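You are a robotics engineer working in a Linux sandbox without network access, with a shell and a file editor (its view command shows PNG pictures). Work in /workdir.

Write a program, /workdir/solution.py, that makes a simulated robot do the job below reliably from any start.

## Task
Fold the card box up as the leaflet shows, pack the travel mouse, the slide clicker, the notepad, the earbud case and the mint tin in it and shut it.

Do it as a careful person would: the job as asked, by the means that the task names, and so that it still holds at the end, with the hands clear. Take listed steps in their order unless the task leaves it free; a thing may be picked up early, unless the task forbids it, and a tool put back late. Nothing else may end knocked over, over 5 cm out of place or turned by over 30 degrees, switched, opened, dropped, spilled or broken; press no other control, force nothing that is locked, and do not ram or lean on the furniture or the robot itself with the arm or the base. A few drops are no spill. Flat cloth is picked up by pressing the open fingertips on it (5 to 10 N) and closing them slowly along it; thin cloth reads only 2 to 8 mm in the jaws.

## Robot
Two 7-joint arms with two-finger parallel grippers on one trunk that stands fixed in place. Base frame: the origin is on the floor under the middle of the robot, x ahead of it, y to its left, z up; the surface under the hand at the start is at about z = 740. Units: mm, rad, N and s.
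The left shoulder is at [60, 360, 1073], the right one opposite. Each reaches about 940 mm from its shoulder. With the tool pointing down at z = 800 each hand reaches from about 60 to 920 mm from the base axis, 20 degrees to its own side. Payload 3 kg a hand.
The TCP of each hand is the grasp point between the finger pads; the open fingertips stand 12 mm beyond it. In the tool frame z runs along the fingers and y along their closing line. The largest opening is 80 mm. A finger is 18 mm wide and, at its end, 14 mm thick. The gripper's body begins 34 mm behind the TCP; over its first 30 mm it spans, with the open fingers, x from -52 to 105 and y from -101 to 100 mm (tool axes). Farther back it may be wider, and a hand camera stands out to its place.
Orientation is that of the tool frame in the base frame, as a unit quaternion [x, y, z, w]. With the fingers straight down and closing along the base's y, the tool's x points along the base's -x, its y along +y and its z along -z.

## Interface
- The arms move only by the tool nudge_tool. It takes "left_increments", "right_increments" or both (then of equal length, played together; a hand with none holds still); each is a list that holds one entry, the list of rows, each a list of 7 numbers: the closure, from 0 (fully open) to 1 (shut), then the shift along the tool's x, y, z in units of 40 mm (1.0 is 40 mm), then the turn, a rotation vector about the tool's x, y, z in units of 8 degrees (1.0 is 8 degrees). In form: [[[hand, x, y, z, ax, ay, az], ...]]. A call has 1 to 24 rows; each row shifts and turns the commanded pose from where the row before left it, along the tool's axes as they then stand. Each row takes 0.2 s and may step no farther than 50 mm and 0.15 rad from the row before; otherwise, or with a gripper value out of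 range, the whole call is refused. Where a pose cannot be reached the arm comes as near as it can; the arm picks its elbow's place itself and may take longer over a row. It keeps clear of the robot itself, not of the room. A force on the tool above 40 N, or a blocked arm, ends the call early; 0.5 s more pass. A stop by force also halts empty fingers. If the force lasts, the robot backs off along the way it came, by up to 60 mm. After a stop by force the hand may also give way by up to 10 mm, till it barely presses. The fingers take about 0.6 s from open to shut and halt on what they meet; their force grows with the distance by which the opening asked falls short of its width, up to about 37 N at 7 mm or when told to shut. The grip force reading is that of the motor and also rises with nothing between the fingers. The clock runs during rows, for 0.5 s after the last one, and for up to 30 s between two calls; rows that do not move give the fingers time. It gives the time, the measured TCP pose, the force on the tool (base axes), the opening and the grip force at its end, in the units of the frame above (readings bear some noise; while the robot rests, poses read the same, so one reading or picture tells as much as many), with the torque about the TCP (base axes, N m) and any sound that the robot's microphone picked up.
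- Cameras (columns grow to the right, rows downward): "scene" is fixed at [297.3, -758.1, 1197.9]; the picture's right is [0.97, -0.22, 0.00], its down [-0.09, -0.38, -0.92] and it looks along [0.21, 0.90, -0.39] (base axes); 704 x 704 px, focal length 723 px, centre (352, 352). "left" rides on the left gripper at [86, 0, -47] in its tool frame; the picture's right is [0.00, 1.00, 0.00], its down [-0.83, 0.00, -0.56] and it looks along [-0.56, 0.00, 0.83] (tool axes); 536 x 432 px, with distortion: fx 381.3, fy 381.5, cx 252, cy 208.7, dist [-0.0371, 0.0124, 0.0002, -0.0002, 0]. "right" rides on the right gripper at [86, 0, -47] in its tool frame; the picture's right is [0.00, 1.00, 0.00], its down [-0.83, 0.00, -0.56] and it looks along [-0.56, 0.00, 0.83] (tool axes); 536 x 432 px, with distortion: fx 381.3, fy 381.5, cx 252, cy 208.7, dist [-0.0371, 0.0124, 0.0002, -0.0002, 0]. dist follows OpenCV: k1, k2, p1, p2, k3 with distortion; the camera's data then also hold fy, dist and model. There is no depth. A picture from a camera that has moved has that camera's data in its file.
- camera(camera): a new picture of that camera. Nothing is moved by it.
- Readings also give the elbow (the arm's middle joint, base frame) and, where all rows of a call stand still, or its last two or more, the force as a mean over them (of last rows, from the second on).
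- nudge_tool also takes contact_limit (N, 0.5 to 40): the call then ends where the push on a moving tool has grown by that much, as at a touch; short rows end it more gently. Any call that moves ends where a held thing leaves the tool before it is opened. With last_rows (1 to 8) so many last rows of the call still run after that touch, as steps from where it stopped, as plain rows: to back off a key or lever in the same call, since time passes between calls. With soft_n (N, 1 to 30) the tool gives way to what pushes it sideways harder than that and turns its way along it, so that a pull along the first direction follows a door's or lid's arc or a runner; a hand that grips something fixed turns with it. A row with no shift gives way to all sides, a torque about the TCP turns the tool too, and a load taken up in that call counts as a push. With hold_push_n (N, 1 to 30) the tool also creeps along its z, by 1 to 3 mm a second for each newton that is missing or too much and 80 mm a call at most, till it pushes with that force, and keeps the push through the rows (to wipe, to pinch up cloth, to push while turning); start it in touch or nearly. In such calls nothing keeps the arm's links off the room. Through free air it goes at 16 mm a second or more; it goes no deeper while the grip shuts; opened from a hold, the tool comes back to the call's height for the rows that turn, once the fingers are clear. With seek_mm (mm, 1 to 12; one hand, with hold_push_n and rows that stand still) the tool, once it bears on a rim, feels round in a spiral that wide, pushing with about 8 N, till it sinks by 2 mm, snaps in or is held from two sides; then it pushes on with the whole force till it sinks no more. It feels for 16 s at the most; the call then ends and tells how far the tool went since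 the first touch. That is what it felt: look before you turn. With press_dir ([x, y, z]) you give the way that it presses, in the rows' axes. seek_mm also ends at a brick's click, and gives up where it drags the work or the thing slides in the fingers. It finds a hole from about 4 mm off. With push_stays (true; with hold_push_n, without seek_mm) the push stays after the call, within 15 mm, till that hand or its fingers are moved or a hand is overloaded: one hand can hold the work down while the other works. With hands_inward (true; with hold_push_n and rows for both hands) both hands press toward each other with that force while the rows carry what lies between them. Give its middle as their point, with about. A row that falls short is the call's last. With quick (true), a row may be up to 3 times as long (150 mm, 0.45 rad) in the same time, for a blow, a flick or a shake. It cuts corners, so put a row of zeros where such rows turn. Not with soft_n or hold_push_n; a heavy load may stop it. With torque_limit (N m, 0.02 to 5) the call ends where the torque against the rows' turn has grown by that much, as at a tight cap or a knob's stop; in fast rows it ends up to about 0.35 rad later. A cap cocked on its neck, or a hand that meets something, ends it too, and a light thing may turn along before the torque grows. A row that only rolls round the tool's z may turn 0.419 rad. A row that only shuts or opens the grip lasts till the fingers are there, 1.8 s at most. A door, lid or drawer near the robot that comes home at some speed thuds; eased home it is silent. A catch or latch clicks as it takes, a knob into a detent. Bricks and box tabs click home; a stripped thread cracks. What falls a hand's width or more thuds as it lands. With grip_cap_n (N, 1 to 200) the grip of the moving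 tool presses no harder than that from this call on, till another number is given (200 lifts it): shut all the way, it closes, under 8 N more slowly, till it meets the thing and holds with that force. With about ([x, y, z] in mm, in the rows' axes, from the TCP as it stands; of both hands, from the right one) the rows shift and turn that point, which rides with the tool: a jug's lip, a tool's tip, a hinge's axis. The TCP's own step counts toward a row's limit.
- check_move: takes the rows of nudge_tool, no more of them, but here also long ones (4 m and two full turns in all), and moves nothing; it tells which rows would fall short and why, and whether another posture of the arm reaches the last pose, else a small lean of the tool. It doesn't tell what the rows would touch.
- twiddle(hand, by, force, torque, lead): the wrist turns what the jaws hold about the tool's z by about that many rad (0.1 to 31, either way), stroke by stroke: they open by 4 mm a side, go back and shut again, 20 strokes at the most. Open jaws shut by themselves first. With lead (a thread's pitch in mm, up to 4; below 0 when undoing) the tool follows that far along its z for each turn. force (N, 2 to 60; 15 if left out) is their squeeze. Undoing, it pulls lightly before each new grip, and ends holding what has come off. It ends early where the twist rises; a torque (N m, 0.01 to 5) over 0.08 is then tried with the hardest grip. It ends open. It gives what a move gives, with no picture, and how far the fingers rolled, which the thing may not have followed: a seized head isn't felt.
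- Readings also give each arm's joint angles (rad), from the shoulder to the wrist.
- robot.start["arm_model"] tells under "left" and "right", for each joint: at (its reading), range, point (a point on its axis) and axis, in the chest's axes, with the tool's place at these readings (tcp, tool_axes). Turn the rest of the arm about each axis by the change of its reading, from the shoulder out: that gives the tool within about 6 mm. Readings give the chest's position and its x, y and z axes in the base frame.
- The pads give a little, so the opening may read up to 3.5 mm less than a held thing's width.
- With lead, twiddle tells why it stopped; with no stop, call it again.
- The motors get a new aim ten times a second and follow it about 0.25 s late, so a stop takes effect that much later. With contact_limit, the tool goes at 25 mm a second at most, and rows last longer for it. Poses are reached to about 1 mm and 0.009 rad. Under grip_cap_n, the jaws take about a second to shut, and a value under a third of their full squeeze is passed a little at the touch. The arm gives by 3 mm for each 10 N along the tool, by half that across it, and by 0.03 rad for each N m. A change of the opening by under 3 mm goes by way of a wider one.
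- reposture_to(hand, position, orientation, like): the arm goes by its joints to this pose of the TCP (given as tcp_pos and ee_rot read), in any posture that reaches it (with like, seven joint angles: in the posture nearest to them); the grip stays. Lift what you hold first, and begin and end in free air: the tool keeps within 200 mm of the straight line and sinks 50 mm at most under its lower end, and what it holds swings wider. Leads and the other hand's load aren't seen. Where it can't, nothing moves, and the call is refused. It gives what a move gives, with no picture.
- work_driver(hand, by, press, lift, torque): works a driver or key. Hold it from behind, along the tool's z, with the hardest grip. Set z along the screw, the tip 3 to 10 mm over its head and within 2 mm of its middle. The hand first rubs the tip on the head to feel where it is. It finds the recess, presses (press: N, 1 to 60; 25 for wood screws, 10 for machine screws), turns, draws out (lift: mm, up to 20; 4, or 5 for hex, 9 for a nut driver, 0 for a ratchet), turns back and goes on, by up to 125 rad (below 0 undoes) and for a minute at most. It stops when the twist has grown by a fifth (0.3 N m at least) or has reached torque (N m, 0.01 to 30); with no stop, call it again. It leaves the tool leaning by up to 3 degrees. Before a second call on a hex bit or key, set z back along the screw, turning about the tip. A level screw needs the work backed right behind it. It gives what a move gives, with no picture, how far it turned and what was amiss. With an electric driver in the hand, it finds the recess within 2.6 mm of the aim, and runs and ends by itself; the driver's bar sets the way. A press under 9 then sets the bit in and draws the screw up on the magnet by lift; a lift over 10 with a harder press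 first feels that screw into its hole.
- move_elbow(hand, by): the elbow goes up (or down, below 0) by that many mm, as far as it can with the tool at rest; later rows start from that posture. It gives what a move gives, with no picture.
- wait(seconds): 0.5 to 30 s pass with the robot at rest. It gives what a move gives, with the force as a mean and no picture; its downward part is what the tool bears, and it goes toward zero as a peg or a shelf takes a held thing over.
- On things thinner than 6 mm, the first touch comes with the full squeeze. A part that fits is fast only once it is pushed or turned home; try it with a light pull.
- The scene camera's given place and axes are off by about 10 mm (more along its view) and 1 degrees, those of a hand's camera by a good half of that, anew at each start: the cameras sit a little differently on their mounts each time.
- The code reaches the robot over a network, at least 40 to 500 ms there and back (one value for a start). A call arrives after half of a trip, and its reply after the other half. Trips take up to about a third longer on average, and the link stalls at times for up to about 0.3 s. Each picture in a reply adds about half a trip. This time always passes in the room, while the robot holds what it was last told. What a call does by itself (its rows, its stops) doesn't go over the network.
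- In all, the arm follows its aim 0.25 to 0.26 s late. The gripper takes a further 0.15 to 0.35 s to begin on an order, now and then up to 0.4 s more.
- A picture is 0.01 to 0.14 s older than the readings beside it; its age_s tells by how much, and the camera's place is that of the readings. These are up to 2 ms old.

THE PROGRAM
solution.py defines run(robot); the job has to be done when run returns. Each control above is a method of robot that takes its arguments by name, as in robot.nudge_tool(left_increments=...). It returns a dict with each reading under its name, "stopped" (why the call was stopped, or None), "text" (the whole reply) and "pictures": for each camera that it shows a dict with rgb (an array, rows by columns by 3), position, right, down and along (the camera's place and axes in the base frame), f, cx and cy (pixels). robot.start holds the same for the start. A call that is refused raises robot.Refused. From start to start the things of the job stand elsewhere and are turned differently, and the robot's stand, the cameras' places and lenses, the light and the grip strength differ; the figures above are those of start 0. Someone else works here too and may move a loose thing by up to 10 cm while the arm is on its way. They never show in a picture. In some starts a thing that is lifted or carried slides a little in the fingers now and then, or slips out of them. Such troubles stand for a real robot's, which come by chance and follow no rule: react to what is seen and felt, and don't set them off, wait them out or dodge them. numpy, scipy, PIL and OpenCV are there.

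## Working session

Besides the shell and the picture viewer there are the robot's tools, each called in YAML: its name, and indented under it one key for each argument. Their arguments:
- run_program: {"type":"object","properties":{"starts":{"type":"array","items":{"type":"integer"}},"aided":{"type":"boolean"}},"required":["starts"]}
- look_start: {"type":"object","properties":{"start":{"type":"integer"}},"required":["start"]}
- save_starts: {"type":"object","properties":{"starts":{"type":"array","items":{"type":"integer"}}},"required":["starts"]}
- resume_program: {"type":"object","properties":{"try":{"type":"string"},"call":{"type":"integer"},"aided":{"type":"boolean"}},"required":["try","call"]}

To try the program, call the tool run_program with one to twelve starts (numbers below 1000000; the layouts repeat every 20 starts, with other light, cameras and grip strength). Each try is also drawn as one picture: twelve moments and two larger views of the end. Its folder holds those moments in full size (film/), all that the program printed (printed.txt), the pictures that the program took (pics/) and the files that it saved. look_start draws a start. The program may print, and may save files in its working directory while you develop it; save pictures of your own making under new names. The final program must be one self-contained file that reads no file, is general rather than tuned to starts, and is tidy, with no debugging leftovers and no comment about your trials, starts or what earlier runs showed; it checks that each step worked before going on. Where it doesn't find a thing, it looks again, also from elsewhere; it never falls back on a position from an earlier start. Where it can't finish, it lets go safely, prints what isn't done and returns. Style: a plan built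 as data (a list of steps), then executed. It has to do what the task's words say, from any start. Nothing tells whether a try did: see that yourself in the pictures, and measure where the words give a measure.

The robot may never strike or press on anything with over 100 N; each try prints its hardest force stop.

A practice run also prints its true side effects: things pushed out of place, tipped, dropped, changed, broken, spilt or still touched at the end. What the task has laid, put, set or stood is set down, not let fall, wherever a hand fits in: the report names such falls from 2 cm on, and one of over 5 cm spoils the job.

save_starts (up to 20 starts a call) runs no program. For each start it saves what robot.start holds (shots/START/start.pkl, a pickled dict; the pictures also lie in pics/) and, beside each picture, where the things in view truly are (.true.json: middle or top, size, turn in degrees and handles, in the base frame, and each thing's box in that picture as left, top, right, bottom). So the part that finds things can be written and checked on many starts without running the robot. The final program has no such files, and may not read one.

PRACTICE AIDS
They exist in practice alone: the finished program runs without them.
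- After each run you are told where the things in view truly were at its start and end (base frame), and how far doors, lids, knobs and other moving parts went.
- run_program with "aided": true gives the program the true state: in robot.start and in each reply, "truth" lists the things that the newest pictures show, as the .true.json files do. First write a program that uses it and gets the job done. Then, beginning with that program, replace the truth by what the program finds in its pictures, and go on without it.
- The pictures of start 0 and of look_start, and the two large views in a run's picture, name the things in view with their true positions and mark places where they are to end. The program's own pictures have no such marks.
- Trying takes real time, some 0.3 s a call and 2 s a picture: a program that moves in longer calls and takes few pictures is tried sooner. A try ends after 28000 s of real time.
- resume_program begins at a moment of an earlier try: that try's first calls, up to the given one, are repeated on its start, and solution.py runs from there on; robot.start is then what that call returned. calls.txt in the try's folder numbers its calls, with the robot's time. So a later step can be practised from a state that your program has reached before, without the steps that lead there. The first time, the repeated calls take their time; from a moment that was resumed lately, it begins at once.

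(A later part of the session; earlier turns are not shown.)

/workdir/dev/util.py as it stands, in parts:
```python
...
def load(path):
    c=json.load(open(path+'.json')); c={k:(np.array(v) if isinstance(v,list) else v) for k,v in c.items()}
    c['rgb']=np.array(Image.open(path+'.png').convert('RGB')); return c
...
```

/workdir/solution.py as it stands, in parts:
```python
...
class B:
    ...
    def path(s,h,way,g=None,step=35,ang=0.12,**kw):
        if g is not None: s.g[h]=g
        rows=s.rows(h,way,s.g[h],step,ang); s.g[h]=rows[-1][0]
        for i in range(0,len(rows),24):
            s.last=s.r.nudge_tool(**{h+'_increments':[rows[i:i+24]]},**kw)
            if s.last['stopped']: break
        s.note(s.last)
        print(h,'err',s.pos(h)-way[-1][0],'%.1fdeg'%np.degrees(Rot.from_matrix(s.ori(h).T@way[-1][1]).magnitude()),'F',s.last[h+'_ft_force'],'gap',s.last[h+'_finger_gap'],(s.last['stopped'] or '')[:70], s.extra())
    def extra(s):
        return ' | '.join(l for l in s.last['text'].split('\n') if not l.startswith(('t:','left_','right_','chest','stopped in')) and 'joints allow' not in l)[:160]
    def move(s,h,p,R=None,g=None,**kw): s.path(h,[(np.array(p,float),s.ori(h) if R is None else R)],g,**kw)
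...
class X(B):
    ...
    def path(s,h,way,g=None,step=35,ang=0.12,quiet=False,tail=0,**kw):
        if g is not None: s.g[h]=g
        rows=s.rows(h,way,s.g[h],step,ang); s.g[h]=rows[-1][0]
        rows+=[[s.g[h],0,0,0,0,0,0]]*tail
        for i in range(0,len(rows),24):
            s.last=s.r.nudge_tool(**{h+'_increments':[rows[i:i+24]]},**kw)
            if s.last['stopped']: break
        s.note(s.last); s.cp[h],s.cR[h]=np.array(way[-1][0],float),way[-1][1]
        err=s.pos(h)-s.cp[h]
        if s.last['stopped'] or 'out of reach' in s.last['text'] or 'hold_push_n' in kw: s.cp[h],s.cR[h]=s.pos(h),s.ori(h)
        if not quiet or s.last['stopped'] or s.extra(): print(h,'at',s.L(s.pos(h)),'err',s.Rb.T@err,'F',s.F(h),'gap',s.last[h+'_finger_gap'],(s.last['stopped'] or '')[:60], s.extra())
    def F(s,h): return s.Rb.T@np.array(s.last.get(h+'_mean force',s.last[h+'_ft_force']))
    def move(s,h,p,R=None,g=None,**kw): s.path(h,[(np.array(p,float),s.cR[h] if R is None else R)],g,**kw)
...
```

resume_program:
  try: "010_start10"
  call: 21
  aided: true

```text
start 10: the program ran to its end; ended at 136 s after 47 calls; force stops 0; side effects: desk box left side is still touched; picture: runs/016_start10/film.png
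truly, at the start (base frame, mm): card box middle [549.0, 168.0, 741.0], turned 8.0 degrees; travel mouse middle [509.0, -123.0, 754.0], turned 71.0 degrees; card box inside top [548.0, 170.0, 743.0], turned 8.0 degrees; slide clicker middle [582.0, -250.0, 749.0], turned 136.0 degrees; notepad middle [680.0, -200.0, 750.0], turned -14.0 degrees; earbud case middle [647.0, -71.0, 751.0], turned 41.0 degrees; mint tin middle [770.0, -204.0, 749.0], turned 34.0 degrees; blue bag roll middle [505.0, -375.0, 822.0], turned -90.0 degrees; black bag roll middle [600.0, -375.0, 822.0], turned -90.0 degrees; green bag roll middle [695.0, -375.0, 822.0], turned -90.0 degrees; rod middle [600.0, -463.0, 760.0], turned -90.0 degrees; card box right side middle [668.0, 185.0, 741.0], turned to 0.0 degrees (shut 90.0, open 0.0); card box back wall middle [533.0, 273.0, 741.0], turned to -0.0 degrees (shut 90.0, open 0.0); card box front wall middle [564.0, 63.0, 741.0], turned to -0.0 degrees (shut 90.0, open 0.0); card box right back ear middle [653.0, 290.0, 741.0], turned to 0.0 degrees (shut 90.0, open 0.0); card box right front ear middle [684.0, 79.0, 741.0], turned to -0.0 degrees (shut 90.0, open 0.0)
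truly, at the end (base frame, mm): card box middle [560.0, 176.0, 741.0], turned 8.0 degrees; travel mouse middle [509.0, -123.0, 754.0], turned 71.0 degrees; card box inside top [559.0, 178.0, 743.0], turned 8.0 degrees; slide clicker middle [582.0, -250.0, 749.0], turned 136.0 degrees; card box left side middle [478.0, 164.0, 762.0], turned to 123.1 degrees (shut 90.0, open 0.0); card box left front ear middle [491.0, 57.0, 763.0], turned to -4.7 degrees (shut 90.0, open 0.0); card box left back ear middle [460.0, 268.0, 763.0], turned to -4.8 degrees (shut 90.0, open 0.0); card box front wall middle [575.0, 71.0, 742.0], turned to 0.1 degrees (shut 90.0, open 0.0); card box back wall middle [544.0, 281.0, 741.0], turned to 0.0 degrees (shut 90.0, open 0.0); card box inner wall middle [583.0, 16.0, 742.0], turned to -0.0 degrees (shut 90.0, open 0.0); card box right side middle [680.0, 193.0, 742.0], turned to 0.3 degrees (shut 90.0, open 0.0); card box left lid wing middle [420.0, 368.0, 742.0], turned to 0.0 degrees (shut 90.0, open 0.0); card box right front ear middle [695.0, 87.0, 742.0], turned to 0.2 degrees (shut 90.0, open 0.0); card box lid middle [530.0, 381.0, 742.0], turned to 0.0 degrees (shut 90.0, open 0.0); card box right back ear middle [664.0, 298.0, 742.0], turned to 0.3 degrees (shut 90.0, open 0.0); card box right lid wing middle [639.0, 400.0, 742.0], turned to 0.1 degrees (shut 90.0, open 0.0)
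truly, parts that move: card box right side turns from 90 (shut) to 0 (open) degrees: 0 at the start, 0 to 0.3 on the way, 0.3 at the end; card box back wall turns from 90 (shut) to 0 (open) degrees: -0 at the start, -0 to 0.1 on the way, 0 at the end; card box front wall turns from 90 (shut) to 0 (open) degrees: -0 at the start, -0 to 0.2 on the way, 0.1 at the end; card box right back ear turns from 90 (shut) to 0 (open) degrees: 0 at the start, 0 to 0.3 on the way, 0.3 at the end; card box right front ear turns from 90 (shut) to 0 (open) degrees: -0 at the start, -0 to 0.2 on the way, 0.2 at the end; card box left side turns from 90 (shut) to 0 (open) degrees: 30 at the start, 28.4 to 144.8 on the way, 123.1 at the end; card box left front ear turns from 90 (shut) to 0 (open) degrees: 0 at the start, -17.2 to 0 on the way, -4.7 at the end; card box left back ear turns from 90 (shut) to 0 (open) degrees: 0.1 at the start, -17.4 to 0.1 on the way, -4.8 at the end
M -0.11 piv [-96.9   1. ] r 42.3  
top phi 116.1 gap 2.7 grip 34.7 F [-1.7 -1.  12.4] M 0.13 piv [-96.   1.] r 41.7  
back phi 76.7 gap 2.6 grip 34.8 F [-0.8  0.8  4.6] M -0.14 piv [-97.2   1. ] r 42.1  
open phi 59.2 gap 35.8 grip 0.0 F [0.  0.1 0.2] M 0.01 piv [-97.2   1. ] r 42.2  
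SET phi 59.2 gap 35.8 grip 0.1 F [ 1.5  0.3 -1. ] M 0.03 piv [-97.2   1. ] r 81.6  
in phi 59.2 gap 29.5 grip 0.0 F [ 0.7 -0.1 -0.3] M 0.04 piv [-95.9   1. ] r 42.4  
shut phi 65.0 gap 2.5 grip 34.8 F [ 0.3 -0.5  2.6] M -0.10 piv [-101.    1.] r 41.6  
f61 phi 65.1 gap 2.5 grip 35.4 F [-1.7 -0.8  8.8] M -0.09 piv [-101.    1.] r 41.6  
f63 phi 65.1 gap 2.5 grip 34.9 F [-1.7  0.   6.9] M -0.09 piv [-98.9   1. ] r 42.0  
f65 phi 65.1 gap 2.5 grip 35.2 F [-1.3  0.6  5.5] M -0.02 piv [-97.9   1. ] r 42.1  
top phi 125.3 gap 2.3 grip 34.7 F [-0.6 -1.1 12.9] M 0.19 piv [-95.7   1. ] r 41.9  
back phi 86.0 gap 2.6 grip 35.0 F [ 1.1 -1.   3.7] M -0.07 piv [-96.7   1. ] r 42.3  
open phi 66.0 gap 35.6 grip 0.2 F [0.  0.2 0. ] M -0.01 piv [-96.7   1. ] r 42.4  
SET phi 66.0 gap 35.6 grip 0.1 F [ 0.3  0.7 -0.2] M 0.00 piv [-96.7   1. ] r 79.2  
in phi 66.0 gap 29.8 grip 0.0 F [ 0.4 -0.5  0.1] M -0.01 piv [-96.9   1. ] r 41.4  
shut phi 66.3 gap 2.8 grip 34.7 F [ 0.  -0.1  0.3] M -0.03 piv [-97.9   1. ] r 41.1  
top phi 125.8 gap 2.7 grip 34.6 F [-1.8 -1.3 13.9] M 0.28 piv [-96.7   1. ] r 41.3  
held phi 125.9 gap 2.7 grip 35.3 F [-1.5 -0.8 13.7] M 0.28 piv [-96.7   1. ] r 41.4  
back phi 86.3 gap 2.3 grip 34.9 F [0.  0.9 4.4] M -0.01 piv [-97.9   1. ] r 41.5  
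open phi 74.6 gap 35.6 grip 0.1 F [0.1 0.1 0.3] M 0.00 piv [-98.   2.] r 40.5  
SET phi 74.6 gap 35.6 grip 0.0 F [ 0.7 -1.1 -0.1] M 0.03 piv [-98.   2.] r 77.9  
shut phi 74.0 gap 2.3 grip 35.0 F [0.2 0.1 0.7] M -0.10 piv [-97.9   1. ] r 47.2  
125 phi 128.2 gap 2.5 grip 35.3 F [-1.2 -1.7 16.8] M 0.40 piv [-96.6   1. ] r 46.8  
light phi 130.2 gap 3.2 grip 13.4 F [ 0.8 -0.7 14.9] M 0.23 piv [-96.6   1. ] r 46.5  
f130 phi 136.6 gap 5.0 grip 12.9 F [ 1.7 -1.  16. ] M 0.22 piv [-96.6   1. ] r 46.5  
f135 phi 140.8 gap 6.7 grip 12.3 F [-2.7 -4.3 17.7] M 0.30 piv [-96.6   1. ] r 46.8  
f140 phi 144.8 gap 7.4 grip 12.6 F [-4.5 -4.  20.7] M 0.34 piv [-96.6   1. ] r 47.3  
right at [-70.6   1.2  38.1] err [ 21.6   1.2 -10.2] F [-0.7  0.2 -0.1] gap 2.7 stopped in row 5 (right hand): the held thing left the tool; 
back phi 123.1 gap 2.7 grip 10.2 F [-0.7  0.2 -0.1] M -0.06 piv [-94.5   2. ] r 43.3 stopped in row 5 (right hand): the held
```

```bash
cd /workdir && head -22 runs/016_start10/printed.txt; tail -3 runs/016_start10/printed.txt
```

```text
   BOX [556.0, 171.0, 741.0] 9.0 0 {'left side': 30.0}
in phi 28.4 gap 30.1 grip 0.1 F [-0.3  0.2  0. ] M -0.01 piv [-96.2   1. ] r 45.3  
shut phi 35.1 gap 12.2 grip 34.6 F [ 0.1 -2.1  8.8] M -0.49 piv [-99.1   1. ] r 45.5  
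f41 phi 41.3 gap 8.4 grip 35.2 F [-3.9 -2.7 12.4] M -0.40 piv [-95.7   1. ] r 47.3  
f53 phi 51.7 gap 4.5 grip 34.8 F [-3.8  0.7 11.8] M -0.32 piv [-93.7   1. ] r 48.7  
f65 phi 60.2 gap 2.5 grip 35.0 F [-4.8 -1.1 11.8] M -0.26 piv [-91.6   1. ] r 49.0  
top phi 97.1 gap 2.4 grip 35.7 F [ 3.2  1.2 22.2] M -0.20 piv [-91.4   1. ] r 49.2  
back phi 59.1 gap 2.4 grip 35.4 F [-0.9 -0.1 12.3] M -0.26 piv [-91.6   1. ] r 49.2  
open phi 48.7 gap 36.2 grip 0.1 F [0.1 0.2 0.1] M 0.00 piv [-91.6   1. ] r 49.2  
SET phi 48.7 gap 36.2 grip 0.0 F [-0.4  0.5 -0.3] M -0.01 piv [-91.6   1. ] r 83.7  
in phi 48.7 gap 30.2 grip 0.1 F [1.  0.5 0.4] M 0.00 piv [-97.   1.] r 42.5  
shut phi 63.3 gap 2.8 grip 35.5 F [1.9 0.  5.6] M -0.38 piv [-104.9    1. ] r 41.5  
f54 phi 64.5 gap 2.8 grip 34.9 F [-2.9 -2.4 10.5] M -0.14 piv [-103.9    1. ] r 42.1  
f59 phi 64.9 gap 2.6 grip 35.0 F [-1.6  0.   5.1] M -0.08 piv [-101.    1.] r 42.1  
f65 phi 65.0 gap 2.6 grip 35.4 F [-1.2  0.4  4. ] M -0.11 piv [-96.9   1. ] r 42.3  
top phi 116.1 gap 2.7 grip 34.7 F [-1.7 -1.  12.4] M 0.13 piv [-96.   1.] r 41.7  
back phi 76.7 gap 2.6 grip 34.8 F [-0.8  0.8  4.6] M -0.14 piv [-97.2   1. ] r 42.1  
open phi 59.2 gap 35.8 grip 0.0 F [0.  0.1 0.2] M 0.01 piv [-97.2   1. ] r 42.2  
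SET phi 59.2 gap 35.8 grip 0.1 F [ 1.5  0.3 -1. ] M 0.03 piv [-97.2   1. ] r 81.6  
in phi 59.2 gap 29.5 grip 0.0 F [ 0.7 -0.1 -0.3] M 0.04 piv [-95.9   1. ] r 42.4  
shut phi 65.0 gap 2.5 grip 34.8 F [ 0.3 -0.5  2.6] M -0.10 piv [-101.    1.] r 41.6  
f61 phi 65.1 gap 2.5 grip 35.4 F [-1.7 -0.8  8.8] M -0.09 piv [-101.    1.] r 41.6  
f140 phi 144.8 gap 7.4 grip 12.6 F [-4.5 -4.  20.7] M 0.34 piv [-96.6   1. ] r 47.3  
right at [-70.6   1.2  38.1] err [ 21.6   1.2 -10.2] F [-0.7  0.2 -0.1] gap 2.7 stopped in row 5 (right hand): the held thing left the tool; 
back phi 123.1 gap 2.7 grip 10.2 F [-0.7  0.2 -0.1] M -0.06 piv [-94.5   2. ] r 43.3 stopped in row 5 (right hand): the held  
```

View /workdir/runs/016_start10/film.png

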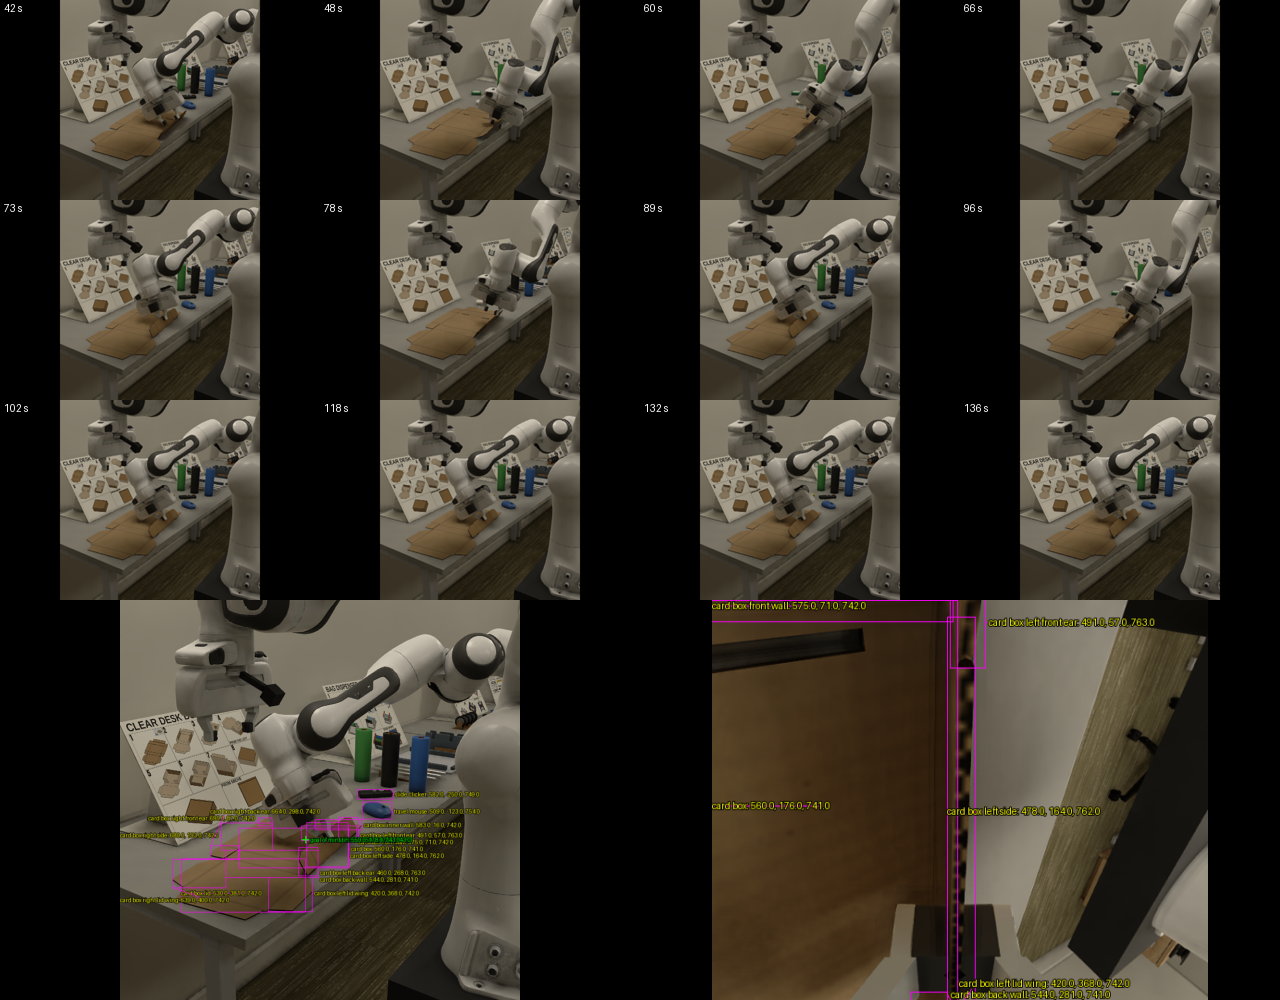

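```bash
cd /workdir && python - <<'EOF'
import pickle,json,numpy as np,glob
np.set_printoptions(precision=3,suppress=True,linewidth=200)
s=pickle.load(open('shots/0/start.pkl','rb'))
print([k for k in s])
print(json.dumps(s['arm_model'])[:2500])
for n in range(20):
    T={}
    for f in glob.glob(f'shots/{n}/pics/*.true.json'):
        d=json.load(open(f)); d=d if isinstance(d,list) else d.get('things',d)
        for t in d: T[t['name']]=t
    g=lambda k:(tuple(int(v) for v in T[k]['centre'][:2])+(int(T[k].get('yaw',0)),)) if k in T else None
    print(n,'box',g('card box'),'leaf',g('box leaflet'),'roll',g('black bag roll'),'|',*[g(k) for k in ('travel mouse','slide clicker','notepad','earbud case','mint tin')])
EOF
```

```text
['stopped', 'text', 't', 'left_tcp_pos', 'left_ee_rot', 'left_ft_force', 'left_wrist_torque', 'left_finger_gap', 'left_grip_force', 'left_joint angles', 'left_elbow', 'right_tcp_pos', 'right_ee_rot', 'right_ft_force', 'right_wrist_torque', 'right_finger_gap', 'right_grip_force', 'right_joint angles', 'right_elbow', 'chest position', 'chest axes', 'pictures', 'arm_model']
{"left": {"at": [0.24278, 0.0185, 0.08081, 2.15217, -0.00192, 0.97093, 0.32463], "range": [[-2.86234, 2.86234], [-1.72788, 1.72788], [-2.86234, 2.86234], [0.10472, 3.03687], [-2.86234, 2.86234], [-0.57596, 3.12414], [-3.64774, 2.07694]], "point": [[60.0, 360.0, 0.0], [60.0, 360.0, 0.0], [65.7, 358.6, 315.9], [143.9, 332.4, 314.4], [488.5, 216.6, 165.8], [488.5, 216.6, 165.8], [571.9, 188.5, 58.8]], "axis": [[0.0, 0.0, -1.0], [0.2403, 0.9707, 0.0], [-0.0179, 0.0044, -0.9998], [0.3179, 0.9481, -0.0015], [-0.7823, 0.2632, 0.5645], [0.3189, 0.9478, 0.0], [-0.0001, 0.0, 1.0]], "slides": [false, false, false, false, false, false, false], "tcp": [571.9, 188.5, -41.2], "tool_axes": [[-1.0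, -0.0001, -0.0001], [-0.0001, 1.0, 0.0], [0.0001, 0.0, -1.0]]}, "right": {"at": [0.0946, 0.07802, 0.04067, 1.97205, -0.00367, 1.09153, 0.13683], "range": [[-2.86234, 2.86234], [-1.72788, 1.72788], [-2.86234, 2.86234], [0.10472, 3.03687], [-2.86234, 2.86234], [-0.57596, 3.12414], [-3.64774, 2.07694]], "point": [[60.0, -360.0, 0.0], [60.0, -360.0, 0.0], [84.5, -357.7, 315.0], [166.0, -346.6, 308.6], [541.3, -295.2, 204.8], [541.3, -295.2, 204.8], [628.5, -283.2, 97.8]], "axis": [[0.0, 0.0, 1.0], [-0.0944, 0.9955, 0.0], [0.0775, 0.0074, 0.997], [-0.1347, 0.9909, 0.0032], [0.8791, 0.121, -0.461], [-0.1364, 0.9907, 0.0], [0.0001, 0.0, -1.0]], "slides": [false, false, false, false, false, false, false], "tcp": [628.5, -283.2, -2.2], "tool_axes": [[-1.0, 0.0, -0.0001], [0.0, 1.0, 0.0], [0.0001, 0.0, -1.0]]}}
0 box (408, 200, 5) leaf (702, 209, -81) roll (450, -325, -90) | (330, -77, -62) (443, -216, 157) (320, -202, -15) (676, -76, 56) (521, -29, 162)
1 box (503, 71, -2) leaf (785, -15, -90) roll (500, -475, -90) | (437, -222, 96) (481, -319, -73) (589, -280, -7) (548, -168, 71) (671, -349, -72)
2 box (589, 266, -25) leaf None roll (600, -275, -90) | (456, -20, 1) (491, -183, 109) (629, -151, -101) (726, -125, -173) (665, -5, 152)
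3 box (519, 117, 23) leaf None roll (550, -425, -90) | (457, -170, -70) (628, -242, 111) (514, -264, 79) (683, -330, -70) (629, -139, 54)
4 box (561, 140, 10) leaf None roll (600, -425, -90) | (594, -280, -89) (479, -246, -133) (767, -244, -78) (742, -151, 31) (600, -126, 99)
5 box (403, 244, 1) leaf (723, 274, -94) roll (450, -325, -90) | (349, -58, -131) (423, -198, -30) (573, -110, 119) (481, -22, -95) (587, -233, -98)
6 box (469, 188, -5) leaf (714, 194, -93) roll (450, -325, -90) | (541, -193, 93) (371, -218, 165) (664, -99, -86) (319, -42, 59) (422, -87, 124)
7 box (496, 173, -17) leaf None roll (550, -375, -90) | (425, -165, -122) (592, -202, 170) (673, -108, 51) (539, -107, -174) (678, -190, -159)
8 box (492, 181, -15) leaf None roll (550, -325, -90) | (500, -95, 150) (500, -222, 95) (641, -249, -172) (691, -174, 160) (647, -69, 6)
9 box (511, 232, 30) leaf None roll (550, -325, -90) | (440, -66, 73) (630, -68, 24) (509, -196, -55) (711, -244, -139) (602, -227, -158)
10 box (549, 168, 8) leaf None roll (600, -375, -90) | (509, -123, 71) (582, -250, 136) (680, -200, -14) (647, -71, 41) (770, -204, 34)
11 box (546, 91, -22) leaf None roll (600, -475, -90) | (514, -208, 92) (704, -172, 70) (488, -303, 145) (655, -278, -31) (767, -359, 153)
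12 box (441, 241, 15) leaf (719, 136, -97) roll (450, -275, -90) | (337, -82, -136) (500, -197, -113) (504, 13, 161) (408, 13, 2) (294, 25, -91)
13 box (496, 119, 9) leaf None roll (550, -375, -90) | (451, -145, 162) (652, -142, 141) (425, -290, -103) (611, -246, 17) (754, -143, 5)
14 box (583, 60, 7) leaf None roll None | (521, -212, -141) (639, -374, 56) (619, -259, 112) (711, -278, -41) (721, -149, -3)
15 box (450, 193, 10) leaf (718, 141, -92) roll (450, -375, -90) | None (513, -99, -111) (592, -241, -42) (409, -185, -112) (505, -188, 70)
16 box (500, 35, 14) leaf (785, 47, -90) roll (500, -475, -90) | (384, -184, 106) (512, -279, -16) (465, -393, 174) (385, -335, -10) (651, -252, 85)
17 box (457, 159, -7) leaf None roll (500, -375, -90) | (429, -83, -99) (423, -185, -140) (569, -290, -67) (399, -297, -124) (581, -70, 57)
18 box (594, 66, 23) leaf None roll (600, -475, -90) | (533, -205, 46) (564, -334, 49) (777, -332, -76) (697, -255, -102) (780, -240, 33)
19 box (559, 243, 26) leaf None roll (600, -325, -90) | (569, -60, 80) (474, -163, -38) (668, -252, 77) (718, -104, -127) (622, -161, -145)
```

```bash
cd /workdir && cat > dev/m.py <<'EOF'
import numpy as np
from scipy.spatial.transform import Rotation as Rot
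from PIL import Image
np.set_printoptions(precision=1,suppress=True,linewidth=200)
HANDS=('left','right'); UP=np.array([0,0,1.])
def R_of(q): return Rot.from_quat(q).as_matrix()
def unit(v):
    v=np.array(v,float); return v/np.linalg.norm(v)
def frame(z,x):
    z=unit(z); x=np.array(x,float); x=unit(x-z*(x@z))
    return np.column_stack([x,np.cross(z,x),z])
def rot(axis,deg): return Rot.from_rotvec(unit(axis)*np.radians(deg)).as_matrix()
def sind(a): return np.sin(np.radians(a))
def cosd(a): return np.cos(np.radians(a))
def v3(v): return np.array([v[0],v[1],0.])
class Stop(Exception): pass
class Rig:
    def __init__(s,robot):
        s.r=robot; s.last=robot.start; s.T={}; s.note(robot.start)
        s.arm={h:Arm(s,h) for h in HANDS}
    def note(s,r):
        for t in r.get('truth') or []: s.T[t['name'].replace('card box ','')]=t
    def call(s,name,**k):
        s.last=getattr(s.r,name)(**k); s.note(s.last); return s.last
    def shot(s,c):
        r=s.r.camera(camera=c); s.note(r); return r['pictures'][c]
    def fix(s):
        bx=s.T['card box']; s.yaw=bx['yaw']; s.Rb=rot(UP,s.yaw); s.o=np.array([*bx['centre'][:2],740.])
    def W(s,p): return s.o+s.Rb@np.array(p,float)
    def L(s,p): return s.Rb.T@(np.array(p)-s.o)
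    def ang(s,n): return s.T[n]['now'] if n in s.T else None
    def angles(s,tag=''):
        b=s.T['card box']
        print('   BOX',tag,'t=%.0f'%s.last['t'],b['centre'],b['yaw'],b['tilt'],{k:t['now'] for k,t in s.T.items() if 'now' in t and abs(t['now'])>1})
    def extra(s):
        return ' | '.join(l for l in s.last['text'].split('\n') if not l.startswith(('t:','left_','right_','chest','stopped in','stops so')) and 'joints allow' not in l)[:160]
class Arm:
    def __init__(s,rig,h):
        s.b=rig; s.h=h; s.gap_aim=80 if s.gap>78 else (0 if rig.last[h+'_grip_force']>5 else s.gap); s.sync()
    pos=property(lambda s:np.array(s.b.last[s.h+'_tcp_pos']))
    ori=property(lambda s:R_of(s.b.last[s.h+'_ee_rot']))
    gap=property(lambda s:s.b.last[s.h+'_finger_gap'])
    F=property(lambda s:np.array(s.b.last.get(s.h+'_mean force',s.b.last[s.h+'_ft_force'])))
    M=property(lambda s:np.array(s.b.last[s.h+'_wrist_torque']))
    q=property(lambda s:np.array(s.b.last[s.h+'_joint angles']))
    def sync(s): s.p,s.R=s.pos,s.ori
    def rows(s,way,step,ang):
        p0,R0=s.p,s.R; rows=[]
        for w in way:
            p,R=np.array(w[0],float),w[1]
            if len(w)>2: s.gap_aim=w[2]
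            rv=Rot.from_matrix(R0.T@R).as_rotvec()
            n=int(max(1,np.ceil(np.linalg.norm(p-p0)/step),np.ceil(np.linalg.norm(rv)/ang))); Rc=R0
            for i in range(n):
                rows.append([float(v) for v in [1-s.gap_aim/80,*(Rc.T@((p-p0)/n)/40),*(rv/n/np.radians(8))]])
                Rc=Rc@Rot.from_rotvec(rv/n).as_matrix()
            p0,R0=p,R
        return rows
    def go(s,way,gap=None,step=45,ang=0.14,rest=0,ok=False,**kw):
        if gap is not None: s.gap_aim=gap
        rows=s.rows(way,step,ang)+[[1-s.gap_aim/80,0,0,0,0,0,0]]*rest
        for i in range(0,len(rows),24):
            r=s.b.call('nudge_tool',**{s.h+'_increments':[rows[i:i+24]]},**kw)
            if r['stopped']: break
        s.p,s.R=np.array(way[-1][0],float),way[-1][1]
        if r['stopped'] or s.b.extra(): print('  !',s.h,(r['stopped'] or '')[:70],s.b.extra(),'err',s.pos-s.p)
        if r['stopped'] or 'out of reach' in r['text']:
            s.sync()
            if not ok: raise Stop
        return r['stopped']
    def grip(s,gap,rest=0,**kw): return s.go([(s.p,s.R)],gap,rest=rest,**kw)
    def shift(s,d,**kw): return s.go([(s.p+np.array(d,float),s.R)],**kw)
    def travel(s,p,R,gap=None,z=860):
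        """Up, across while turning the short way that the wrist allows, down."""
        s.sync(); p=np.array(p,float); top=max(z,p[2]); a=np.array([*s.p[:2],max(s.p[2],top)]); c=np.array([*p[:2],top])
        sh=np.array([60,360 if s.h=='left' else -360]); sg=1 if s.h=='left' else -1
        def head(p,R):
            az=np.degrees(np.arctan2(p[1]-sh[1],p[0]-sh[0])); hd=np.degrees(np.arctan2(-R[1,0],-R[0,0]))
            q7=(sg*(hd-az)+45+180)%360-180-45
            return az+sg*q7
        h0,h1=head(s.p,s.R),head(p,R); down=lambda h:rot(UP,h)@frame([0,0,-1],[-1,0,0])
        t0=Rot.from_matrix(down(h0).T@s.R).as_rotvec(); t1=Rot.from_matrix(down(h1).T@R).as_rotvec()
        n=int(max(1,np.ceil(abs(h1-h0)/30)))
        way=[(a,s.R,s.gap_aim)] if a[2]-s.p[2]>3 else []
        g=s.gap_aim if gap is None else gap
        way+=[(a+(c-a)*u,down(h0+(h1-h0)*u)@Rot.from_rotvec(t0+(t1-t0)*u).as_matrix(),g) for u in np.linspace(0,1,n+1)[1:]]
        if top-p[2]>1: way.append((p,R,g))
        s.go(way); s.sync()
    def park(s):
        s.travel([420,480,1000] if s.h=='left' else [400,-250,1020],frame([0,0,-1],[-1,0,0]),80)
class Crease:
    def __init__(s,b,name,H,out,cam,length):
        s.b=b; s.name=name; s.H=v3(H); s.out=v3(out); s.cam=v3(cam); s.len=length; s.ax=np.cross(s.out,UP)
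    def at(s,x,z,tau): return (s.b.W(s.H+s.out*x+UP*z), s.b.Rb@rot(s.ax,tau)@frame([0,0,-1],s.cam))
    def on(s,r,phi,tau,pen=0): return s.at(r*cosd(phi),1.5+r*sind(phi)-pen,tau)
    def st(s,a,tag):
        b=s.b; o=b.Rb@s.out; t=b.T.get(s.name); p=b.L(a.pos)-s.H
        pv=(b.L(t['pivot'])-s.H) if t else np.zeros(3); y=a.ori[:,1]*np.sign(a.ori[:,1]@o)
        tip=b.L(a.pos+12.2*a.ori[:,2]+y*a.gap/2)-s.H
        print('  %s %-6s phi %s gap %.1f grip %.0f F %.1f %.1f M %.2f tau %.1f tcp %.1f %.1f otip %.1f %.2f piv %.1f %.0f'%(s.name,tag,b.ang(s.name),a.gap,b.last[a.h+'_grip_force'],a.F@o,a.F[2],a.M@(b.Rb@s.ax),np.degrees(np.arcsin(y[2])),p@s.out,p[2],tip@s.out,tip[2],pv@s.out,pv[2]))
def lift(a,c,top=62,pen=11,cap=14,th0=-0.7):
    """Pinch the flap's edge against a finger on the parent panel and tip the hand."""
    b=a.b; mid=c.len+5-40
    a.travel(*c.at(mid,60,th0),80)
    a.go([c.at(mid,19,th0)],grip_cap_n=200)
    a.go([c.at(mid,14.7-pen,th0)],step=2.5,rest=2); c.st(a,'down')
    a.grip(0,3,grip_cap_n=cap); c.st(a,'shut')
    g0=a.gap; d=g0-c.len; P=mid-g0/2-13; way=[]
    for ph in np.linspace(0,top,11)[1:]:
        ex=c.len*cosd(ph)+d+13; ez=c.len*sind(ph)-3
        th=min(34,np.degrees(np.arctan2(ez,ex))); r=(np.hypot(ex,ez)-13)/2+13
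        way.append(c.at(P+r*cosd(th)-12*sind(th),3+r*sind(th)+12*cosd(th)-pen,th))
    a.go(way,rest=1,ok=True); c.st(a,'up')
    g=min(80,a.gap+22)
    a.go([(a.p+UP*(pen+2),a.R)],g,rest=3,grip_cap_n=200,ok=True); a.shift(UP*40); c.st(a,'free')
def fold(a,c,f0,top=148,hold=3,keep=False):
    """Take the raised flap by its edge, turn it over and press it down."""
    b=a.b; r=c.len+0.5; t0=max(f0-90,-15 if f0<45 else -25)
    p,R=c.on(c.len-4.5 if f0<45 else r-1,f0,t0)
    a.go([(p-R[:,2]*35,R),(p-R[:,2]*8,R)],30); a.sync(); a.go([(p,R)],step=4)
    a.grip(0,grip_cap_n=200); c.st(a,'shut')
    tmax=35 if c.len>45 else 31
    a.go([c.on(r,f,min(tmax,max(f-90,t0)),np.interp(f,[30,65,100],[2,2,8])) for f in np.linspace(f0,90+tmax,int((90+tmax-f0)/6)+1)[1:]],rest=1); c.st(a,'over')
    a.grip(0,1,grip_cap_n=12)
    tau=lambda f:tmax-(f-90-tmax)*0.45
    a.go([c.on(r,f,tau(f),10) for f in np.linspace(90+tmax,top-5,7)[1:]],rest=1); c.st(a,'top')
    if hold: b.call('wait',seconds=hold)
    a.go([c.on(r,f,min(tau(f),f-90),np.interp(f,[100,top],[0,8])) for f in np.linspace(top-5,96,9)[1:]],11,rest=1,ok=True); c.st(a,'back')
    a.grip(30,grip_cap_n=200); c.st(a,'SET')
    if not keep: a.shift(UP*40)
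def drag(a,c,x,y,yaw):
    """Hold a standing flap and slide the box to a new place."""
    b=a.b; b.fix(); p,R=c.on(c.len-5,90,0)
    if np.linalg.norm(a.pos-p)>60: a.travel(p+UP*40,R,30)
    a.sync(); a.go([(p,R)],30); a.grip(0,grip_cap_n=200)
    o,y0=b.o.copy(),b.yaw; way=[]
    for u in np.linspace(0,1,9)[1:]:
        b.o=o+(np.array([x,y,740])-o)*u; b.Rb=rot(UP,y0+(yaw-y0)*u); way.append(c.on(c.len-5,90,0))
    a.go(way,step=15,rest=1); a.grip(30); a.shift(UP*40); b.fix()
def pin(a,at,cam,pen=11,lean=0):
    b=a.b; R=b.Rb@rot(np.cross(v3(cam),UP),lean)@frame([0,0,-1],v3(cam)); p=b.W([*at,3])-R[:,2]*12
    a.travel(p+UP*30,R,80); a.go([(p+UP*4,R)]); a.go([(p-UP*pen,R)],step=2.5,rest=2); print('  pin',a.F)
def ear(a,sx,sy,top=150,hold=2):
    """One finger sweeps the ear round; the jaws then squeeze it toward its wall."""
    b=a.b; name=('left ' if sx<0 else 'right ')+('front' if sy<0 else 'back')+' ear'; side=('left' if sx<0 else 'right')+' side'
    R=b.Rb@frame([0,0,-1],[0,sy,0]); z=12.2+20; gap=64; r=38
    def at(psi,extra=0):
        e=np.array([-sx*sind(psi),sy*cosd(psi)]); n=np.array([sx*cosd(psi),sy*sind(psi)])
        f=np.array([sx*96.5,sy*79.8])+e*r+n*(1.5+extra+7*abs(n[0])+9*abs(n[1]))
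        return (b.W([f[0]+sx*(gap/2+7),f[1],z]),R)
    def st(tag): print('  ',name,tag,b.ang(name),'side',b.ang(side),'F',b.Rb.T@a.F,'gap',a.gap,'box',b.L(b.T['card box']['centre']),b.T['card box']['yaw'])
    p,_=at(0,22); a.travel(p+UP*50,R,gap); a.go([(p,R)])
    a.go([at(f) for f in np.arange(0,61,15)],step=12,rest=1); st('60')
    a.go([at(f) for f in np.arange(75,136,15)],step=12,rest=1); st('135')
    L=58 if sy<0 else 54.5; g=3+L*sind(top)
    p=b.W([sx*(98-g/2),sy*(79.8+L*cosd(top)+3),z])
    a.go([(p,R)],g,step=6,rest=3); st('top')
    if hold: b.call('wait',seconds=hold)
    a.go([(b.W([sx*(100-38),sy*(79.8+L*cosd(top)+3),z]),R)],76,step=6,rest=1,ok=True); st('open')
    a.shift(UP*50); st('SET')
EOF
cat > dev/e.py <<'EOF'
def run(robot):
    b=Rig(robot); L,R=b.arm['left'],b.arm['right']
    try:
        L.park(); b.shot('scene'); b.fix()
        c=Crease(b,'left side',(-96.5,0),(-1,0),(0,-1),48.5)
        R.travel(*c.at(0,150,0),80); b.shot('right'); b.shot('scene')
        lift(R,c); b.fix(); fold(R,c,b.ang(c.name),keep=True); b.angles()
        drag(R,c,525,185,0); R.park(); b.shot('scene'); b.fix(); b.angles()
        c=Crease(b,'right side',(96.5,0),(1,0),(0,1),48.5)
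        lift(L,c); b.fix(); fold(L,c,b.ang(c.name),top=152); b.angles()
        b.fix(); pin(L,(0,200),(0,1)); b.shot('scene'); b.fix()
        ear(R,-1,-1); ear(R,1,-1); b.angles()
    except Stop: b.angles('STOP')
EOF
cat dev/m.py dev/e.py > solution.py
```

```text
(no output)
```

run_program:
  starts: [10]
  aided: true

```text
start 10: the program ran to its end; ended at 37 s after 16 calls; force stops 1, the hardest at 40 N; side effects: desk box left side is still touched; picture: runs/017_start10/film.png
truly, at the start (base frame, mm): card box middle [549.0, 168.0, 741.0], turned 8.0 degrees; travel mouse middle [509.0, -123.0, 754.0], turned 71.0 degrees; card box inside top [548.0, 170.0, 743.0], turned 8.0 degrees; slide clicker middle [582.0, -250.0, 749.0], turned 136.0 degrees; notepad middle [680.0, -200.0, 750.0], turned -14.0 degrees; earbud case middle [647.0, -71.0, 751.0], turned 41.0 degrees; mint tin middle [770.0, -204.0, 749.0], turned 34.0 degrees; blue bag roll middle [505.0, -375.0, 822.0], turned -90.0 degrees; black bag roll middle [600.0, -375.0, 822.0], turned -90.0 degrees; green bag roll middle [695.0, -375.0, 822.0], turned -90.0 degrees; rod middle [600.0, -463.0, 760.0], turned -90.0 degrees; card box right side middle [668.0, 185.0, 741.0], turned to 0.0 degrees (shut 90.0, open 0.0); card box back wall middle [533.0, 273.0, 741.0], turned to -0.0 degrees (shut 90.0, open 0.0); card box front wall middle [564.0, 63.0, 741.0], turned to -0.0 degrees (shut 90.0, open 0.0); card box right back ear middle [653.0, 290.0, 741.0], turned to 0.0 degrees (shut 90.0, open 0.0); card box right front ear middle [684.0, 79.0, 741.0], turned to -0.0 degrees (shut 90.0, open 0.0)
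truly, at the end (base frame, mm): card box middle [557.0, 174.0, 743.0], turned 9.0 degrees; travel mouse middle [509.0, -123.0, 754.0], turned 71.0 degrees; card box inside top [556.0, 175.0, 744.0], turned 9.0 degrees; slide clicker middle [582.0, -250.0, 749.0], turned 136.0 degrees; earbud case middle [647.0, -71.0, 751.0], turned 41.0 degrees; card box left side middle [470.0, 161.0, 767.0], turned to 111.1 degrees (shut 90.0, open 0.0); card box left back ear middle [455.0, 265.0, 766.0], turned to 0.1 degrees (shut 90.0, open 0.0); card box left front ear middle [486.0, 55.0, 766.0], turned to 0.0 degrees (shut 90.0, open 0.0); card box back wall middle [541.0, 279.0, 743.0], turned to 0.1 degrees (shut 90.0, open 0.0); card box front wall middle [572.0, 69.0, 743.0], turned to 0.1 degrees (shut 90.0, open 0.0); card box wall top middle [577.0, 41.0, 743.0], turned to -0.0 degrees (shut 90.0, open 0.0); card box inner wall middle [581.0, 14.0, 743.0], turned to -0.0 degrees (shut 90.0, open 0.0); card box right side middle [677.0, 192.0, 742.0], turned to 1.1 degrees (shut 90.0, open 0.0); card box left lid wing middle [416.0, 365.0, 744.0], turned to 0.1 degrees (shut 90.0, open 0.0); card box lid middle [526.0, 379.0, 743.0], turned to 0.0 degrees (shut 90.0, open 0.0); card box right back ear middle [661.0, 296.0, 742.0], turned to 0.1 degrees (shut 90.0, open 0.0)
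truly, parts that move: card box right side turns from 90 (shut) to 0 (open) degrees: 0 at the start, 0 to 1.1 on the way, 1.1 at the end; card box back wall turns from 90 (shut) to 0 (open) degrees: -0 at the start, -0 to 0.1 on the way, 0.1 at the end; card box front wall turns from 90 (shut) to 0 (open) degrees: -0 at the start, -0 to 0.1 on the way, 0.1 at the end; card box right back ear turns from 90 (shut) to 0 (open) degrees: 0 at the start, 0 to 0.1 on the way, 0.1 at the end; card box right front ear turns from 90 (shut) to 0 (open) degrees: -0 at the start, -0 to -0 on the way, -0 at the end; card box lid flap turns from 90 (shut) to 0 (open) degrees: 0 at the start, 0 to 0 on the way, 0 at the end; card box left lid wing turns from 90 (shut) to 0 (open) degrees: 0 at the start, 0 to 0.1 on the way, 0.1 at the end; card box lid turns from 90 (shut) to 0 (open) degrees: 0 at the start, -0.1 to 0 on the way, 0 at the end
  left side down   phi 0.0 gap 79.5 grip 0 F 4.2 17.5 M -0.52 tau -1.8 tcp 12.8 13.6 otip 52.2 0.15 piv -0.6 1
  left side shut   phi 0.2 gap 75.3 grip 12 F 0.4 16.6 M -0.65 tau -1.6 tcp 11.5 13.9 otip 48.8 0.62 piv 0.4 1
  left side up     phi 16.2 gap 46.1 grip 0 F -4.2 8.0 M -0.34 tau 31.6 tcp -10.6 32.2 otip 15.4 33.91 piv 3.3 1
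  left side free   phi 16.2 gap 67.8 grip 0 F -1.1 -0.8 M 0.06 tau 32.5 tcp -7.6 80.1 otip 27.5 88.03 piv 1.2 1
  left side shut   phi 12.6 gap 15.7 grip 35 F 3.1 10.9 M -0.39 tau -16.0 tcp 41.8 18.5 otip 46.0 4.61 piv 0.2 1
  ! right stopped in row 19 (right hand): the force on the tool passed its limit  err [ 1.6  3.7 18.6]
   BOX STOP t=37 [557.0, 174.0, 742.0] 9.0 0 {'right side': 1.1, 'left side': 111.7}
```

```bash
cd /workdir && cat > dev/e.py <<'EOF'
def lift2(a,c,top=62,pen=11,cap=14,th0=-0.7,pitch=0,n=10,off=0):
    b=a.b; mid=c.len+5-40
    def at(x,z,t):
        p,R=c.at(x,z,t); Q=Rot.from_rotvec(R[:,1]*np.radians(pitch)*np.sign(R[:,1]@np.cross(R[:,0],UP))).as_matrix()
        tip=p+R[:,2]*12-R[:,0]*8*(pitch>0); return (tip+Q@(p-tip),Q@R)
    a.travel(*at(mid,50,th0),80)
    a.go([at(mid,19,th0)],grip_cap_n=200)
    a.go([at(mid,14.7-pen,th0)],step=3,rest=2); c.st(a,'down')
    a.grip(0,3,grip_cap_n=cap); c.st(a,'shut')
    g0=a.gap; d=g0-c.len; P=mid-g0/2-13; way=[]
    for ph in np.linspace(0,top,n+1)[1:]:
        ex=c.len*cosd(ph)+d+13; ez=c.len*sind(ph)-3
        th=min(34,np.degrees(np.arctan2(ez,ex))); r=(np.hypot(ex,ez)-13)/2+13
        way.append(at(P+r*cosd(th)-12*sind(th),3+r*sind(th)+12*cosd(th)-pen,th))
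    a.go(way,rest=1,ok=True); c.st(a,'up')
    a.go([(a.p+UP*(pen+2),a.R)],min(80,a.gap+22),rest=3,grip_cap_n=200,ok=True); a.shift(UP*40); c.st(a,'free')
def run(robot):
    b=Rig(robot); L,R=b.arm['left'],b.arm['right']
    try:
        b.shot('scene'); b.fix()
        for ax,t in (((0,1,0),0),((0,1,0),12),((0,1,0),25),((1,0,0),12),((1,0,0),25)):
            Q=rot(ax,t)@frame([0,0,-1],[-1,0,0]); p=b.W([0,0,3])-Q[:,2]*12+UP*(14*sind(t))
            L.sync(); L.go([(p+UP*10,Q)],0); L.go([(p-UP*3.5,Q)],step=2,rest=3)
            print('touch',ax,t,'z',L.pos[2]-743,'F',L.F[2],'gap',L.gap,'zaxis',np.round(L.ori[:,2]*1000))
            L.shift(UP*14)
        L.park()
        b.shot('scene'); b.fix()
        lift2(R,Crease(b,'left side',(-96.5,0),(-1,0),(0,-1),48.5),pen=15,cap=20,th0=0); b.fix()
        lift2(R,Crease(b,'inner wall',(0,-137.4),(0,-1),(-1,0),48),pen=11,cap=14,th0=-1.2); b.fix(); b.angles()
        R.park(); b.shot('scene')
        lift2(L,Crease(b,'right side',(96.5,0),(1,0),(0,1),48.5),pitch=15); b.fix(); b.shot('left')
        lift2(L,Crease(b,'right lid wing',(92.5,215),(1,0),(0,1),40.5),n=5); b.fix(); b.shot('left')
        lift2(L,Crease(b,'lid flap',(0,283),(0,1),(-1,0),40),pen=15,cap=20,th0=0,pitch=15); b.fix(); b.shot('scene')
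        b.angles()
    except Stop: b.angles('STOP')
EOF
cat dev/m.py dev/e.py > solution.py
```

```text
(no output)
```

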